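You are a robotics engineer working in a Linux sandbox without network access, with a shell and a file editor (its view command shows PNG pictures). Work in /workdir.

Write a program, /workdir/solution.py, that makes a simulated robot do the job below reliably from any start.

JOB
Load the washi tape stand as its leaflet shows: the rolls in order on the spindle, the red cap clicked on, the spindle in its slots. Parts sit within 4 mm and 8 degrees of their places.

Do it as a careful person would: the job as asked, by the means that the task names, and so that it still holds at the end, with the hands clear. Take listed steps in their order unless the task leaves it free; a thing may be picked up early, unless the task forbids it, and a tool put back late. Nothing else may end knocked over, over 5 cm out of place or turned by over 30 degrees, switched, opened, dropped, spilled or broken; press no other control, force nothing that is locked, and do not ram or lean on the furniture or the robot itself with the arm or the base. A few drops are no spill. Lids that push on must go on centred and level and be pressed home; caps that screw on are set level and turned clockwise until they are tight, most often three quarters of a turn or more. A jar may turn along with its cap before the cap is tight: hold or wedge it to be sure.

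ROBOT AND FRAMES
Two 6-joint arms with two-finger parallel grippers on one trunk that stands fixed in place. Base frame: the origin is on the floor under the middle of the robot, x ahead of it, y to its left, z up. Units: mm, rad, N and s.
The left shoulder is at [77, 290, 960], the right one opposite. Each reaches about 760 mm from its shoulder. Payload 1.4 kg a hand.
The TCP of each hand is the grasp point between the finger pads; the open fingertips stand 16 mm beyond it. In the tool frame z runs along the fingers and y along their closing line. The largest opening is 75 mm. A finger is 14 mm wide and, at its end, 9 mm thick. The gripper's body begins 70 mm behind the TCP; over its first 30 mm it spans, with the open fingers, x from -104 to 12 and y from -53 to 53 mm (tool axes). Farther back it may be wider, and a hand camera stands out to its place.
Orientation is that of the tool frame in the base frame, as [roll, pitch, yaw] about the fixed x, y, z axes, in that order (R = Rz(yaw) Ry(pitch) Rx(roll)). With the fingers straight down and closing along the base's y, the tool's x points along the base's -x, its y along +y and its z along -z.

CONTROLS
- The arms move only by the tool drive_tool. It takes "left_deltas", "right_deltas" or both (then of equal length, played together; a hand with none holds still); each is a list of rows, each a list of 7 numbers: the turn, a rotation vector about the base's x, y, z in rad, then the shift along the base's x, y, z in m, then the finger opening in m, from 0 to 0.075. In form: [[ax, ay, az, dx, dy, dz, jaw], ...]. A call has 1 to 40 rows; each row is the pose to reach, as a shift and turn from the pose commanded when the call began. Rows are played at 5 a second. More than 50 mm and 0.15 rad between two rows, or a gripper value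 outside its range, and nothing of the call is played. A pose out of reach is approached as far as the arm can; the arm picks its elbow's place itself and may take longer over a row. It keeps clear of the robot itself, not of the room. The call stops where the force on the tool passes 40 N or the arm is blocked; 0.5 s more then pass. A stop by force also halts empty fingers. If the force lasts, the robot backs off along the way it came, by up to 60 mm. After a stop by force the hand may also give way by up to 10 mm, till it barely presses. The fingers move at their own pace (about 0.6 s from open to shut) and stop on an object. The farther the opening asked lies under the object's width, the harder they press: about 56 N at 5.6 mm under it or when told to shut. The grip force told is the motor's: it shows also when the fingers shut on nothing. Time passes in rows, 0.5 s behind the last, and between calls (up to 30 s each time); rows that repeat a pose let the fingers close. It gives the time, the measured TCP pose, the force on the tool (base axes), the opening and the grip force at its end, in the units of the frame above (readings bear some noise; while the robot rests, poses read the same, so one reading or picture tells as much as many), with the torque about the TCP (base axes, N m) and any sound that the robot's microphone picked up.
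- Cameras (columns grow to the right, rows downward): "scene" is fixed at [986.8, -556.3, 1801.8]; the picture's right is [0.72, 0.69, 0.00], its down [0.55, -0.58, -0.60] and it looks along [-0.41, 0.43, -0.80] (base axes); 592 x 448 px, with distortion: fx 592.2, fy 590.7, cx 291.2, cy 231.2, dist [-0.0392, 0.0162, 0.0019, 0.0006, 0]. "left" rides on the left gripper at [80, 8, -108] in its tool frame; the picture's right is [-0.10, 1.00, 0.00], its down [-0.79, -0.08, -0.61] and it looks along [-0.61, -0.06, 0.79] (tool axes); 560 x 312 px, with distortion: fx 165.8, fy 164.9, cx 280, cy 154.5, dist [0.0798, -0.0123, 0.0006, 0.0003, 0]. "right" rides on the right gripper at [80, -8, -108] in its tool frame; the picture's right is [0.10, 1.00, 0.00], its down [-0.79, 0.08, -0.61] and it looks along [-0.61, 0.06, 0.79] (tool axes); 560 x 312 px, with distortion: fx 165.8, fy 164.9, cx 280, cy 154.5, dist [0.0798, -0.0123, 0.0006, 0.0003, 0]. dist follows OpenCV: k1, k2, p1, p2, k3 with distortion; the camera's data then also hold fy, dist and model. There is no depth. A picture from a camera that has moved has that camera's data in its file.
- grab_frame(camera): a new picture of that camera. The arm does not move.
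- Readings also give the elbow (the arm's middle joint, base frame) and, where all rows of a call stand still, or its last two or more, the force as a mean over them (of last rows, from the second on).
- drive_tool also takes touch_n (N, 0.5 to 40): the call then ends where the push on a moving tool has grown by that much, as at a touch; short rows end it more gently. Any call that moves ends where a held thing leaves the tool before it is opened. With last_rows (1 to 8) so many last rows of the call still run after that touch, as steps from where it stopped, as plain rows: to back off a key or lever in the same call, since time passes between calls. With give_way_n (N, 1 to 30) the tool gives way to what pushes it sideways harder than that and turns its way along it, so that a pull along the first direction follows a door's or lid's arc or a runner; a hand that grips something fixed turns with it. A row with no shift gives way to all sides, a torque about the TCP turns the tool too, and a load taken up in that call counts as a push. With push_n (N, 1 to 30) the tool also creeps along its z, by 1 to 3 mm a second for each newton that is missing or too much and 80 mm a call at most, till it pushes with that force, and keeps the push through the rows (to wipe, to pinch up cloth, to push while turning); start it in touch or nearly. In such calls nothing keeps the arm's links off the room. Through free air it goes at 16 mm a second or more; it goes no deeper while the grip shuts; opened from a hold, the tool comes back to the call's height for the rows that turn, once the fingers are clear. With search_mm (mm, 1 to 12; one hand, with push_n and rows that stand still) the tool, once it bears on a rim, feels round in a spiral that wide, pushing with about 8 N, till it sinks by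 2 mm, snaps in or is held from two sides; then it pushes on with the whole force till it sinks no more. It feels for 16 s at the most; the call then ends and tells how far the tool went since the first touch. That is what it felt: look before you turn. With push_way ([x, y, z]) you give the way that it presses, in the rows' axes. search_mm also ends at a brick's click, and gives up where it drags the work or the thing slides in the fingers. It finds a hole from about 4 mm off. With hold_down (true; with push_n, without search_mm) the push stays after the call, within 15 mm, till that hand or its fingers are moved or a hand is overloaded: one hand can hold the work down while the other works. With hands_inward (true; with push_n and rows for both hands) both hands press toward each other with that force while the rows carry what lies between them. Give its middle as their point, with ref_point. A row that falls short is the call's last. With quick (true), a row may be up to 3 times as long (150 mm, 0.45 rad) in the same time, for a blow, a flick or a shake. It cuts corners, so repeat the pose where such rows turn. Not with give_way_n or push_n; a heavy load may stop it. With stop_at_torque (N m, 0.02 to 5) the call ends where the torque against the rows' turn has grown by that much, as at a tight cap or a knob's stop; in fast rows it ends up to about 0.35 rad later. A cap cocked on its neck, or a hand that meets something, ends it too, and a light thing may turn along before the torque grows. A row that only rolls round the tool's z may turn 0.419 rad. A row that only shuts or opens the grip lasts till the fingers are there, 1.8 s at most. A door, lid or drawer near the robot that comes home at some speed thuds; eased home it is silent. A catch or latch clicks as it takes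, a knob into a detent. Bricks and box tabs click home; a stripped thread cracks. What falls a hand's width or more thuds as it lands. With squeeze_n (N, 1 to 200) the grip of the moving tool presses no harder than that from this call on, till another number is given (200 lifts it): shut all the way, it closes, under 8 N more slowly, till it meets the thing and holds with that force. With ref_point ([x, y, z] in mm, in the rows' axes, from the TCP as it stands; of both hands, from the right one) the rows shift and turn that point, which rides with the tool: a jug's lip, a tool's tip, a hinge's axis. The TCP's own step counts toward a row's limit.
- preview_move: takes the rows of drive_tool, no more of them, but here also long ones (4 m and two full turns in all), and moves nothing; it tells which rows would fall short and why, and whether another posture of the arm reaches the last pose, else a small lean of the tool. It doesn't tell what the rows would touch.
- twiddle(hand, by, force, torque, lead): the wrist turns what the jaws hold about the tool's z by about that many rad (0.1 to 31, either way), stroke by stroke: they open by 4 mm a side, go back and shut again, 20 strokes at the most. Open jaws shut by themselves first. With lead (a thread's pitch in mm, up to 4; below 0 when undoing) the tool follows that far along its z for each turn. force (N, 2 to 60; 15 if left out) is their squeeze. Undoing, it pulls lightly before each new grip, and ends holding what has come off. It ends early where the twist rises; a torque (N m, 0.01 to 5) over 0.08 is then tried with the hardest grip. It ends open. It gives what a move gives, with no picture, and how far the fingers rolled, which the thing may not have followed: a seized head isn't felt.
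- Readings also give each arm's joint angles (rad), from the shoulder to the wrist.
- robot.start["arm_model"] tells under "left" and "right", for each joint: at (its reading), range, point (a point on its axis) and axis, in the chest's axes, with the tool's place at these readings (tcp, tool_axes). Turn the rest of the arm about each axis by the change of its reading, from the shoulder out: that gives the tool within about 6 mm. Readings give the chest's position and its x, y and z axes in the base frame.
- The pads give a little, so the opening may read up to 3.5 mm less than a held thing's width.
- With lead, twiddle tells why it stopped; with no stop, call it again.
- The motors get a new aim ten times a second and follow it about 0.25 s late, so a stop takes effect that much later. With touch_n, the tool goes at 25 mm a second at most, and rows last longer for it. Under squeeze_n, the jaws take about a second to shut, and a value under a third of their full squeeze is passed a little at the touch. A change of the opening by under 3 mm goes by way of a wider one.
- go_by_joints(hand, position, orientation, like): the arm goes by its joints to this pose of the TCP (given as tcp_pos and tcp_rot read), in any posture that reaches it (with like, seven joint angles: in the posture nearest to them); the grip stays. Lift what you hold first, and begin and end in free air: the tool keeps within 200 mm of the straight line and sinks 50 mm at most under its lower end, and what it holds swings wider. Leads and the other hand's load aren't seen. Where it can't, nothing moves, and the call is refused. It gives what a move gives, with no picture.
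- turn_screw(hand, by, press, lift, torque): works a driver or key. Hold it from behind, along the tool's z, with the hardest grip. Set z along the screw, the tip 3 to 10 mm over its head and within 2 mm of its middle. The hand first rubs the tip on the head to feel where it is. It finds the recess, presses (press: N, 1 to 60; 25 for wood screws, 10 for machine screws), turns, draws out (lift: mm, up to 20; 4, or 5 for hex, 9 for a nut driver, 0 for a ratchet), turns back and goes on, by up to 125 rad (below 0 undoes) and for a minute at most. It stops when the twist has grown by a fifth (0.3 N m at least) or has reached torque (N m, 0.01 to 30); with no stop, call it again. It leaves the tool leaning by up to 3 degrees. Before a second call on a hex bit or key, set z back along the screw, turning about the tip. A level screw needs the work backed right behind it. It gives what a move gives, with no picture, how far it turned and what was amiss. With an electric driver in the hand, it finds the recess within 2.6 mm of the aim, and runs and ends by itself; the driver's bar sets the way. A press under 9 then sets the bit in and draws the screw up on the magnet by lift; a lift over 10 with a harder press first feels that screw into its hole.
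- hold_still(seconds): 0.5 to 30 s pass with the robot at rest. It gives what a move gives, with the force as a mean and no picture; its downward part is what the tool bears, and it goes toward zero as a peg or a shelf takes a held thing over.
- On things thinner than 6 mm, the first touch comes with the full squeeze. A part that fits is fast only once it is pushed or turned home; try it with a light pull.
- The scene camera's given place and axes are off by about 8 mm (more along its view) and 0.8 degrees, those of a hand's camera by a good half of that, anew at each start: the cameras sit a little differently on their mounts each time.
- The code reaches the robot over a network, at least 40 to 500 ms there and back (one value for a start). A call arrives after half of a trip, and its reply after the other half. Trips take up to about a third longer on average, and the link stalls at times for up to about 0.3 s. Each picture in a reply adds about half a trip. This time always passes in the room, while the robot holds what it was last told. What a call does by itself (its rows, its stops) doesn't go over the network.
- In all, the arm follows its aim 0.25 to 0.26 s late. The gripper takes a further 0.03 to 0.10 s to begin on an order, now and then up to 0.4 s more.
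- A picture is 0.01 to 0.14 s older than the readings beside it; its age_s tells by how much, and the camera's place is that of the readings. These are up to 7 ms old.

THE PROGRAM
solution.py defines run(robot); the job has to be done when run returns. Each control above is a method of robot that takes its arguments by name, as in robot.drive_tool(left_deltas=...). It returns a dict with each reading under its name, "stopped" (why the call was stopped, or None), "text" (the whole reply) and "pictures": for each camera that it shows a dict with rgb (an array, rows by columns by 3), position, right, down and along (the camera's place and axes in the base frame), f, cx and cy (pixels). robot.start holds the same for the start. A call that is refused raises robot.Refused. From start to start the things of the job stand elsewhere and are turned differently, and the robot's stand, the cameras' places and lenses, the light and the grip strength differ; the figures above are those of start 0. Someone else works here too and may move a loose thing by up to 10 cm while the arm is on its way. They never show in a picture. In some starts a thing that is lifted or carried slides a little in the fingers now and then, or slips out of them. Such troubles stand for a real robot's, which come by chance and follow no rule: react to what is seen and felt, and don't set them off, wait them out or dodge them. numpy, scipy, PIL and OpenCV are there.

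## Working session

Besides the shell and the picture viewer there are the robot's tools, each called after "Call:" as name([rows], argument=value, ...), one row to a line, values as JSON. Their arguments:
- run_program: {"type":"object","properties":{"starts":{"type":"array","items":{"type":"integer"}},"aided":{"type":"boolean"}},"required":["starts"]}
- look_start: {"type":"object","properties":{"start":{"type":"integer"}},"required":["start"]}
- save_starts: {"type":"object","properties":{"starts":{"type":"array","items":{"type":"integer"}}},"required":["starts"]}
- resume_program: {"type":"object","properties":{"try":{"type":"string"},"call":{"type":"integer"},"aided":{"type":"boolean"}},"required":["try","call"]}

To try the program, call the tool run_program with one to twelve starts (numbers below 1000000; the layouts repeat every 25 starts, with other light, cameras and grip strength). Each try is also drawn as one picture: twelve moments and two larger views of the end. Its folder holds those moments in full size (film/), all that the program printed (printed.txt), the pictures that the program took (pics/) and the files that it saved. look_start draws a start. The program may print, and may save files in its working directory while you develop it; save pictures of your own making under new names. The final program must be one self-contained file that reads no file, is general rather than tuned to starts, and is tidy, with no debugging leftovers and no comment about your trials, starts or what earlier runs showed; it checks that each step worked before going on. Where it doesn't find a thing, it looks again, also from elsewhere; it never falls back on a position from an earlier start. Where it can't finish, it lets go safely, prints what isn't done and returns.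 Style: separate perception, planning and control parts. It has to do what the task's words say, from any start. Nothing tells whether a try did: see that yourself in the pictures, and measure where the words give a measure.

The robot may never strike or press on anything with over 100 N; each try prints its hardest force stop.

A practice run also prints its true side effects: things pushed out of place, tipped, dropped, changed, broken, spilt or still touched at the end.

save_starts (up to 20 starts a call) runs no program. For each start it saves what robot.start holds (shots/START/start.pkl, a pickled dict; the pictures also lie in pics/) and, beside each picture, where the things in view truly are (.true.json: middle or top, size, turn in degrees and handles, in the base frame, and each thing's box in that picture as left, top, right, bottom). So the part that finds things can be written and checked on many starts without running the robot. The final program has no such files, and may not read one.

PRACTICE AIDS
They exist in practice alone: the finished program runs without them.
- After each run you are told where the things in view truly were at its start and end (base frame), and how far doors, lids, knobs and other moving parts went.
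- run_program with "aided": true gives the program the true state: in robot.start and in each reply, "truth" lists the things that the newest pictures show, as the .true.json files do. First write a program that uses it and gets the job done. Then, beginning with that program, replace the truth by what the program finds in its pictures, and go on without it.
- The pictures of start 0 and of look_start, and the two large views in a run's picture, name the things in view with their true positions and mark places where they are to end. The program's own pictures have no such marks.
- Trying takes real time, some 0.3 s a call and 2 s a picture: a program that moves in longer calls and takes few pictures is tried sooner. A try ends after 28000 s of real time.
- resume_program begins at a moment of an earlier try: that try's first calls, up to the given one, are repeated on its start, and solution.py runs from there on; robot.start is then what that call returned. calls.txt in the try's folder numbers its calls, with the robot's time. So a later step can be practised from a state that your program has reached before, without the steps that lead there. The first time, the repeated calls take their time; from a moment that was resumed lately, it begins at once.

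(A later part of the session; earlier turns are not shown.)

```bash
cd /workdir && sed -n '1880,2422p' solution.py
```

```text
    def _send(self, poses):
        """Play tool poses as rows."""
        for first in range(0, len(poses), 40):
            part = poses[first:first + 40]
            rows = np.column_stack([rotvec_of(part[:, :3, :3] @ self.command[:3, :3].T),
                                    (part[:, :3, 3] - self.command[:3, 3]) / 1000,
                                    np.full(len(part), self.jaw / 1000)])
            try:
                reply = self.robot.drive_tool(**{self.hand + "_deltas": rows.tolist()})
            except self.robot.Refused as refusal:
                raise Stuck(self.hand, refusal) from refusal
            self._note(reply)
            self.command = part[-1]
            short = next((key for key in reply if "out of reach" in key), None)
            trouble = reply["stopped"] or short
            if trouble:
                self.command, self.command_known = pose_from_reading(reply, self.hand), False
                raise Stuck(self.hand, trouble)

    def _play(self, aims):
        """Play joint aims, split where they lie too far apart for one row."""
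        aims = np.clip(aims, self.chain.low + 0.005, self.chain.high - 0.005)
        poses, last = [], self.command
        for pose in self.chain.tool(aims):
            twist = twist_between(last, pose)
            count = int(max(np.linalg.norm(twist[:3]) / 48, np.linalg.norm(twist[3:]) / 0.145)) + 1
            poses += [nudge(last, twist * (i + 1) / count) for i in range(count)]
            last = pose
        self._send(np.array(poses))

    def _bearing(self, path, push=0.0):
        """The aims that hold these postures against the load's weight and push down so hard."""
        lever = self.chain.tool_and_jacobian(path)[1][..., 2, :]
        return path + self.sag + lever * (self.weight - push) / self.STIFFNESS

    def _friction_at(self, joints):
        """The lag that friction causes. The shoulder's grows as the arm reaches out."""
        return self.friction * (1 + 0.27 * (1.6 - joints[..., 2:3]) * (0, 1, 0, 0, 0, 0))

    def _follow(self, path, push=0.0):
        """Run through postures (as read) and come to rest on the last."""
        steps = np.diff(np.vstack([self.joints, path]), axis=0)
        moving = np.abs(steps).sum(axis=0) > 0.003
        aims = self._bearing(path, push)
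        led = aims + np.sign(steps) * moving * self._friction_at(path)
        self._play(np.vstack([led, led[-1], aims[-1]]))

    def _learn(self, goal, directions):
        miss = np.clip(goal - self.joints, -0.02, 0.02)
        self.sag = np.clip(self.sag + 0.2 * miss * np.abs(directions), -0.04, 0.04)
        self.friction = np.clip(self.friction + 0.15 * miss * directions,
                                0.3 * self.FRICTION, 2.5 * self.FRICTION)

    def _posture_for(self, tool, exact=True):
        joints, reached = self.chain.solve(tool, self.tracker.true_joints(self.hand))
        if exact and not np.all(reached):
            raise Stuck(self.hand, "it is out of reach")
        return joints - self.tracker.errors[self.hand]

    def travel(self, corners):
        """Go through free air by way of these true postures, easing in and out of each leg.
        The heavier the load, the slower."""
        path = []
        corners = corners - self.tracker.errors[self.hand]
        for a, b in zip(corners, corners[1:]):
            twist = twist_between(*self.chain.tool(np.array([a, b])))
            rows = max(np.linalg.norm(twist[:3]) / 26, np.abs(b - a).max() / 0.09)
            count = 2 + int(rows * (1 + self.weight))
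            shares = np.arange(1, count + 1) / count
            path.append(a + np.outer((shares + (1 - np.cos(np.pi * shares)) / 2) / 2, b - a))
        self._follow(np.vstack(path))

    def glide(self, tool, step=6.0, exact=True, push=0.0):
        """Take the tool straight to a pose, so many mm a row, bearing down with this force."""
        start = self.tool()
        twist = twist_between(start, tool)
        count = 1 + int(max(np.linalg.norm(twist[:3]), 150 * np.linalg.norm(twist[3:])) / step)
        poses = np.array([nudge(start, twist * (i + 1) / count) for i in range(count)])
        self._follow(self._posture_for(poses, exact), push)

    def descend(self, tool):
        """Glide down through free air, and learn from how that ends."""
        goal = self._posture_for(tool)
        way = goal - self.joints
        self.glide(tool)
        self._learn(goal, np.sign(way) * (np.abs(way) > 0.01))

    def rise(self, height, step=12.0):
        """Go straight up, or as nearly so as the arm can."""
        aim = shifted(self.tool(), height * UP)
        level = aim[2, 3]
        for _ in range(3):
            self.glide(aim, step, exact=False)
            missing = level - self.tool()[2, 3]
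            if missing < 4:
                break
            aim = shifted(aim, missing * UP)

    def settle(self, tool, tolerance=0.8):
        """Come to rest on a pose exactly, with a run-up in the way the joints will go on down."""
        goal = self._posture_for(tool)
        onward = np.linalg.solve(self.chain.tool_and_jacobian(goal)[1], np.r_[-UP, 0, 0, 0])
        directions = np.where(onward < -1e-4, -1, 1)
        for _ in range(3):
            friction = self._friction_at(goal)
            leads = [-friction - self.RUN_UP] * 2 + [
                friction - share * self.RUN_UP for share in (1, 0.5, 0, 0)] + [0]
            self._play(np.array([self._bearing(goal) + directions * lead for lead in leads]))
            self._learn(goal, directions)
            if np.linalg.norm(self.tool()[:3, 3] - tool[:3, 3]) < tolerance:
                break

    def press(self, tool, force):
        """Push straight down with this force where the tool is to be at this pose."""
        goal = self._posture_for(tool)
        self._play(np.array([self._bearing(goal, share * force)
                             for share in (0.7, 0.8, 0.9, 1, 1)]))

    def set_jaw(self, opening):
        self.jaw = float(np.clip(opening, 0, FULL_OPENING))
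        self._send(np.array([self.command] * 2))

    def pause(self, seconds):
        self._note(self.robot.hold_still(seconds=seconds))

    def anchor(self):
        """After a stop the commanded pose is uncertain: give it anew, in free air."""
        if not self.command_known:
            pose = self.chain.tool(self.joints)
            try:
                self._note(self.robot.go_by_joints(
                    hand=self.hand, position=pose[:3, 3].tolist(),
                    orientation=Rotation.from_matrix(pose[:3, :3]).as_euler("xyz").tolist()))
            except self.robot.Refused:
                return
            self.command, self.command_known = pose, True


# ======================================================================================
# The job
# ======================================================================================

class Handler:
    """The basic acts: looking, going, picking up and letting go, each one checked."""

    def __init__(self, robot):
        chains = {hand: Chain(robot.start, hand) for hand in HANDS}
        self.senses = Senses(robot, chains)
        self.tracker = self.senses.tracker
        self.planner = Planner(self.tracker, self.senses.ground)
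        self.arms = {hand: Arm(robot, hand, self.tracker) for hand in HANDS}
        self.lookouts = itertools.cycle(self.planner.lookouts())
        self.last_move = None

    # ---- looking

    def look(self, *sources):
        """The parts that new pictures show where they should be."""
        seen = self.senses.look(*sources)
        if self.senses.displaced:
            raise Setback("the " + " and the ".join(sorted(self.senses.displaced)) + " moved")
        return seen

    def unseen(self, names, *sources):
        """Those of these parts that neither these cameras nor the scene camera show in place."""
        for cameras in (sources, ("scene",)):
            seen = self.look(*cameras)
            names = [name for name in names if seen.isdisjoint(self.tracker.group(name))]
            if not names or "scene" in cameras:
                return names

    def expect(self, names, *sources):
        for name in self.unseen(names, *sources):
            raise Setback(f"the {name} is not where it should be")

    def look_from_elsewhere(self):
        hand, tool = next(self.lookouts)
        self.park(other_hand(hand))
        self.go(hand, tool)
        self.senses.survey()

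    def locate_parts(self):
        """See that all parts' places are known, looking from more and more sides."""
        for _ in range(4):
            if self.tracker.lost:
                self.look_from_elsewhere()
        if self.tracker.lost:
            raise Impasse("can't find the " + " and the ".join(sorted(self.tracker.lost)))

    # ---- going

    def go(self, hand, tool):
        arm = self.arms[hand]
        arm.anchor()
        way = self.planner.way(hand, tool, max(arm.opening, arm.jaw))
        if way is None:
            raise Stuck(hand, "it is out of reach")
        arm.travel(way)

    def park(self, hand):
        tool = self.planner.parking(hand)
        if np.linalg.norm(self.arms[hand].tool()[:3, 3] - tool[:3, 3]) > 40:
            self.go(hand, tool)

    def clear_hands(self):
        for hand in HANDS:
            self.park(hand)

    def aim(self, name, move):
        """A move's tool pose, corrected by where the hand's camera now shows the part."""
        self.expect([name], move.hand)
        return aligned(move.tool, move.part, self.tracker.pose(name))

    def hover(self, name, move):
        """Bring the hand to rest right above the pose that it is to take on a part."""
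        arm, rise = self.arms[move.hand], self.planner.headroom(name, move.part, move.tool)
        self.park(other_hand(move.hand))
        arm.jaw = move.grip.opening
        tool = aligned(move.tool, move.part, self.tracker.pose(name))
        self.go(move.hand, shifted(tool, (rise + 15) * UP))
        arm.settle(shifted(self.aim(name, move), rise * UP), 1.5)

    def straddle(self, name, move):
        """Bring the open fingers down round a part."""
        arm = self.arms[move.hand]
        for tolerance in (3.0, 3.8, 4.6):
            self.hover(name, move)
            arm.descend(self.aim(name, move))
            self.tracker.loosen(name, spread_on_table(move.part, 1, 0))
            self.look(move.hand)
            tool = aligned(move.tool, move.part, self.tracker.pose(name))
            if np.linalg.norm((tool - arm.tool())[:3, 3]) < tolerance:
                return
            arm.rise(self.planner.headroom(name, move.part, move.tool))
        raise Stuck(move.hand, f"the fingers won't come down round the {name}")

    def line_up(self, name, base, goal, height, tolerance):
        """Hold a part so high over its goal, a pose on another part, to within a tolerance
        along that part's x and y."""
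        tracker, arm = self.tracker, self.arms[self.tracker.holder(name)]
        tracker.loosen(name, spread(2, 2))
        self.expect([name, base], arm.hand, "scene")
        tool = self.tool_for(name, base, goal, height)
        for attempt in range(5):
            arm.settle(tool, min(*tolerance, 0.8))
            self.expect([name, base], arm.hand)
            tool = self.tool_for(name, base, goal, height)
            miss = (tool - arm.tool())[:3, 3] @ tracker.pose(base)[:3, :2]
            if np.linalg.norm(miss / (np.array(tolerance) + 0.25 * attempt)) < 1:
                return
        raise Stuck(arm.hand, f"the {name} won't line up with the {base}")

    def feed(self, name, goal, mouth, play):
        """Lower a lined-up part past the height where it goes over the spindle, in steps so
        short that it can't tip the spindle over by landing on it."""
        arm = self.arms[self.tracker.holder(name)]
        for depth in (5, 9, 13, 17):
            arm.glide(self.tool_for(name, "spindle", goal, mouth - depth), 4)
            *aside, above = self.offset(name, "spindle", goal)
            if np.hypot(*aside) > play or above < mouth - 4.5:
                break
        self.expect([name, "spindle"], arm.hand)
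        *aside, above = self.offset(name, "spindle", goal)
        if np.hypot(*aside) > play or above > mouth - 2.5:
            raise Setback(f"the {name} did not go over the spindle")

    def tool_for(self, name, base, goal, height=0.0):
        """The tool's pose that puts a held part so high over a pose on another part."""
        tracker = self.tracker
        return aligned(tracker.pose(tracker.holder(name)), tracker.pose(name),
                       shifted(tracker.pose(base) @ goal, height * UP))

    def offset(self, name, base, goal):
        """How far a part's middle is from where it would be at its goal, in the base's axes."""
        middle = (BETWEEN_FLANGES if name == "spindle" else SHAPES[name].middle[2]) * UP
        return carry(self.tracker.pose(name, base), middle) - carry(goal, middle)

    # ---- taking and leaving

    def pick(self, name, move):
        tracker, arm = self.tracker, self.arms[move.hand]
        self.straddle(name, move)
        arm.set_jaw(0)
        if not -4.5 < arm.opening - move.grip.width < 2.5:
            raise Setback(f"the fingers did not close on the {name}")
        held = tracker.pose(name, arm.hand)
        if name in LEAFLET_ORDER and not -65 < Grip(inverse(held), 0).tilt < 115:
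            held = held @ upside_down(name)
        pinch = carry(inverse(held), PAD)[2] * UP
        rotation = swing(held[:3, 2], unit(held[:3, 2] * (1, 0, 1))) @ held[:3, :3]
        centred = rigid(carry(held, pinch) * (1, 0, 1) - rotation @ pinch, rotation)
        tracker.put(name, arm.hand, centred, spread(2, 2))
        arm.weight = 0.2 * len(tracker.group(name))
        arm.rise(25, 8)
        tracker.unsettle_rolls(name)
        self.expect([name], arm.hand)

    def drag(self, name, move):
        """Bear lightly on a roll's rim and pull it nearer."""
        tracker, arm = self.tracker, self.arms[move.hand]
        self.hover(name, move)
        tool = self.aim(name, move)
        goal = shifted(tracker.pose(name), move.pull)
        tracker.put(name, None, goal, spread_on_table(goal, 20, 0))
        arm.glide(tool, 4, push=1.0)
        arm.glide(shifted(tool, move.pull), 4, push=1.5)
        arm.rise(40, 8)
        self.expect([name], arm.hand)

    def release(self, name, parent, local, doubt, rise):
        """Let a part go, draw the hand up, and see that the part stayed."""
        arm = self.arms[self.tracker.holder(name)]
        self.tracker.put(name, parent, local, doubt)
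        arm.weight = 0.0
        arm.set_jaw(arm.opening + LET_GO)
        arm.rise(rise)
        if self.unseen([name], arm.hand):
            self.tracker.lose(name)
            raise Setback(f"the {name} did not stay where it was put")

    def set_down(self, name, move):
        arm = self.arms[move.hand]
        self.go(move.hand, shifted(move.tool, 35 * UP))
        self.look(move.hand)
        arm.glide(self.tool_for(name, None, move.part, -0.5), 4)
        rest, slant = settled(name, move.part, np.eye(4)), angle_between(move.part[:3, 2], UP)
        self.release(name, None, rest, spread_on_table(rest, 4 + 10 * slant, 0),
                     self.planner.headroom(name, move.part, move.tool))
        if slant > STEEPEST_FALL * DEG:
            self.tracker.lose(name)
            raise Setback(f"the {name} is turned only halfway up")

    def put_away(self, hand):
        """Set down whatever a hand holds."""
        load = self.tracker.load(hand)
        if load:
            move = self.planner.set_down(load, self.planner.spots(load))
            if not np.isfinite(move.cost):
                raise Impasse(f"no place found to set the {load} down")
            self.set_down(load, move)

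    def fetch(self, name, base, goals, rise):
        """Get a part into a hand that can take it to one of these poses on another part or on
        the table. Returns the move that does that."""
        for hand in HANDS:
            if self.tracker.load(hand) != name:
                self.put_away(hand)
        acts = {"pick": self.pick, "drag": self.drag, "set down": self.set_down}
        for _ in range(10):
            move = self.planner.next_move(name, self.tracker.pose(base) @ np.array(goals), rise)
            if not np.isfinite(move.cost):
                break
            self.last_move = move
            if move.action == "deliver":
                self.park(other_hand(move.hand))
                return move
            acts[move.action](name, move)
        raise Impasse(f"no way found to take the {name} to its place")

    def bring(self, name, base, goals, rise):
        """Carry a part to so high over one of these poses on another part. Returns that pose."""
        move = self.fetch(name, base, goals, rise)
        self.go(move.hand, shifted(move.tool, (rise + 7) * UP))
        return inverse(self.tracker.pose(base)) @ move.part

    def withdraw(self):
        """After a setback: find out what the hands hold, and lift them clear."""
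        self.arms["left"].pause(1.5)
        for hand, arm in self.arms.items():
            load = self.tracker.load(hand)
            if load and arm.opening < 8:
                self.tracker.lose(load)
                arm.weight = 0.0
            if not self.tracker.load(hand) and arm.jaw == 0 and arm.opening > 3:
                arm.set_jaw(arm.opening + LET_GO)
            height = self.planner.clear_height(hand) - arm.tool()[2, 3]
            if height > 3:
                arm.rise(height)


class Job(Handler):
    """The leaflet's steps. After a setback the work goes on from whatever the cameras then show."""

    PATIENCE = 24

    def __init__(self, robot):
        super().__init__(robot)
        self.spindle_touched = False

    def run(self):
        patience, trouble = self.PATIENCE, None
        while patience > 0:
            try:
                if trouble:
                    self.recover(trouble)
                self.work()
                print("Done: the rolls and the cap are on the spindle, and it lies in the stand.")
                return
            except Setback as setback:
                print("Setback:", setback)
                patience, trouble = patience - setback.gravity, setback
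        self.give_up()

    def recover(self, trouble):
        self.withdraw()
        if self.last_move and not (self.tracker.lost or self.senses.displaced):
            self.planner.failures[self.last_move.hand].append(self.last_move.tool)
        self.last_move = None
        for name in self.tracker.parts():
            if self.tracker.parent[name] is None:
                self.tracker.loosen(name, spread_on_table(self.tracker.pose(name), 2, 1))
        self.senses.survey()
        if isinstance(trouble, Impasse):
            self.look_from_elsewhere()

    def steps_left(self):
        """The parts that aren't in their places yet, in the leaflet's order."""
        places = {**dict.fromkeys(STACK, "spindle"), "spindle": "stand"}
        return [name for name, place in places.items() if self.tracker.parent[name] != place]

    def work(self):
        self.locate_parts()
        while self.steps_left():
            name = self.steps_left()[0]
            if name == "spindle":
                self.lay_in()
            elif not self.spindle_is_ready(name):
                self.set_up_spindle(name)
            elif name == "cap":
                self.fit_cap()
            else:
                self.thread(name)
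        self.clear_hands()
        self.check_in_slots()
        self.clear_hands()

    def spindle_is_ready(self, name):
        """Whether the spindle stands on the table where the arms can put this part on it.
        Before the loading begins, an awkward place doesn't count."""
        limit = np.inf if self.spindle_touched else Planner.GOOD_ENOUGH
        return (self.tracker.is_upright("spindle") and not self.tracker.holder("spindle")
                and self.planner.loading_cost(name, self.tracker.pose("spindle")) < limit)

    def set_up_spindle(self, name):
        """Stand the spindle on a free place that the arms reach well."""
        self.spindle_touched = True
        spots = [spot for spot in self.planner.spots("spindle")
                 if self.planner.loading_cost(name, spot) < Planner.GOOD_ENOUGH / 2]
        if not spots:
            raise Impasse("no place found to stand the spindle on")
        self.set_down("spindle", self.fetch("spindle", None, spots, 30))

    def thread(self, roll):
        """Lower a roll over the standing spindle."""
        tracker, seat = self.tracker, seat_height(roll)
        goal = self.bring(roll, "spindle", landings(roll), lead_in(roll))
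        arm, level = self.arms[tracker.holder(roll)], goal[2, 3]
        self.spindle_touched = True
        self.line_up(roll, "spindle", goal, PEG_TOP + 4 - level, (1.3, 1.3))
        self.feed(roll, goal, BARREL_TOP - level, 4.5)
        arm.glide(self.tool_for(roll, "spindle", goal))
        tracker.loosen("spindle", spread_on_table(tracker.pose("spindle"), 2, 0))
        self.release(roll, "spindle", rigid(seat * UP), spread((1.5, 1.5, 0.5), 0.7),
                     lead_in(roll) + 10)

    def fit_cap(self):
        """Set the cap over the peg and press it till it snaps on."""
        goal = self.bring("cap", "spindle", landings("cap"), lead_in("cap"))
        arm = self.arms[self.tracker.holder("cap")]
        self.line_up("cap", "spindle", goal, PEG_TOP + 4 - BARREL_TOP, (0.7, 0.7))
        self.feed("cap", goal, PEG_TOP - BARREL_TOP - 1, 3)
        seated = shifted(arm.tool(), -self.offset("cap", "spindle", goal)[2] * UP)
        if not (self.press_home(arm, seated) or self.cap_holds(arm, seated)):
            raise Setback("the cap did not click on")
        self.tracker.loosen("spindle", spread_on_table(self.tracker.pose("spindle"), 2, 0))
        self.release("cap", "spindle", goal, spread(0.5, 1), 35)

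    @staticmethod
    def press_home(arm, seated):
        """Press harder and harder. Tells whether the cap was heard to snap on."""
        arm.sounds = ""
        with contextlib.suppress(Stuck):
            for force in (8, 12, 16, 20, 23):
                arm.press(seated, force)
                if "snap" in arm.sounds:
                    break
        arm.press(seated, 0)
        return "snap" in arm.sounds

    def cap_holds(self, arm, seated):
        """Lift the cap a little and see whether the spindle comes along."""
        tracker, standing = self.tracker, self.tracker.pose("spindle")
        arm.rise(11, 4)
        tracker.loosen("spindle", spread((2, 2, 10), 2))
        self.senses.look(arm.hand, "scene")
        holds = tracker.pose("cap", "spindle")[2, 3] < BARREL_TOP + 4
        tracker.put("spindle", None, standing, spread_on_table(standing, 3, 0))
        if holds:
            arm.glide(seated, 4)
        return holds

    def lay_in(self):
        """Lower the loaded spindle into the stand's slots, its flanges between the uprights."""
        goal = self.bring("spindle", "stand", SLOT_POSES, 53)
        arm = self.arms[self.tracker.holder("spindle")]
        self.tracker.unsettle_rolls("spindle")
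        self.line_up("spindle", "stand", goal, 38, (0.7, 2.0))
        for height, highest in ((14, 21), (-1, 10)):
            arm.glide(self.tool_for("spindle", "stand", goal, height), 4)
            self.tracker.loosen("spindle", spread(2, 2))
            self.expect(["spindle", "stand"], arm.hand)
            along, across, above = self.offset("spindle", "stand", goal)
            if abs(along) > 5 or abs(across) > 5 or above > highest:
                raise Setback("the spindle did not go into the slots")
        self.tracker.unsettle_rolls("spindle")
        self.release("spindle", "stand", goal, spread(3, 3), 60)
        self.check_in_slots()

    def check_in_slots(self):
        """See that the loaded spindle lies in both slots, if need be by looking from elsewhere."""
        tracker = self.tracker
        if self.unseen(["spindle"], "scene", *HANDS):
            tracker.lose("spindle")
            self.locate_parts()
        along, across, above = self.offset("spindle", "stand", SLOT_POSES[0])
        slant = np.arccos(abs(tracker.pose("spindle", "stand")[0, 2]))
        if self.steps_left() or abs(along) > 6 or np.hypot(across, above) > 4 or slant > 5 * DEG:
            tracker.detach("spindle", spread(3, 3))
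            raise Setback("the spindle does not lie in both slots")

    def give_up(self):
        """Put down whatever is held, clear the hands, and say what is left to do."""
        for act, hand in itertools.product((self.put_away, self.put_away, self.park), HANDS):
            with contextlib.suppress(Setback):
                self.withdraw()
                act(hand)
        left = ["the spindle into the stand" if name == "spindle" else
                f"the {name} onto the spindle" for name in self.steps_left()]
        print("Not done:", ", ".join(left) or "the last check, with the hands clear")


def run(robot):
    Job(robot).run()
```

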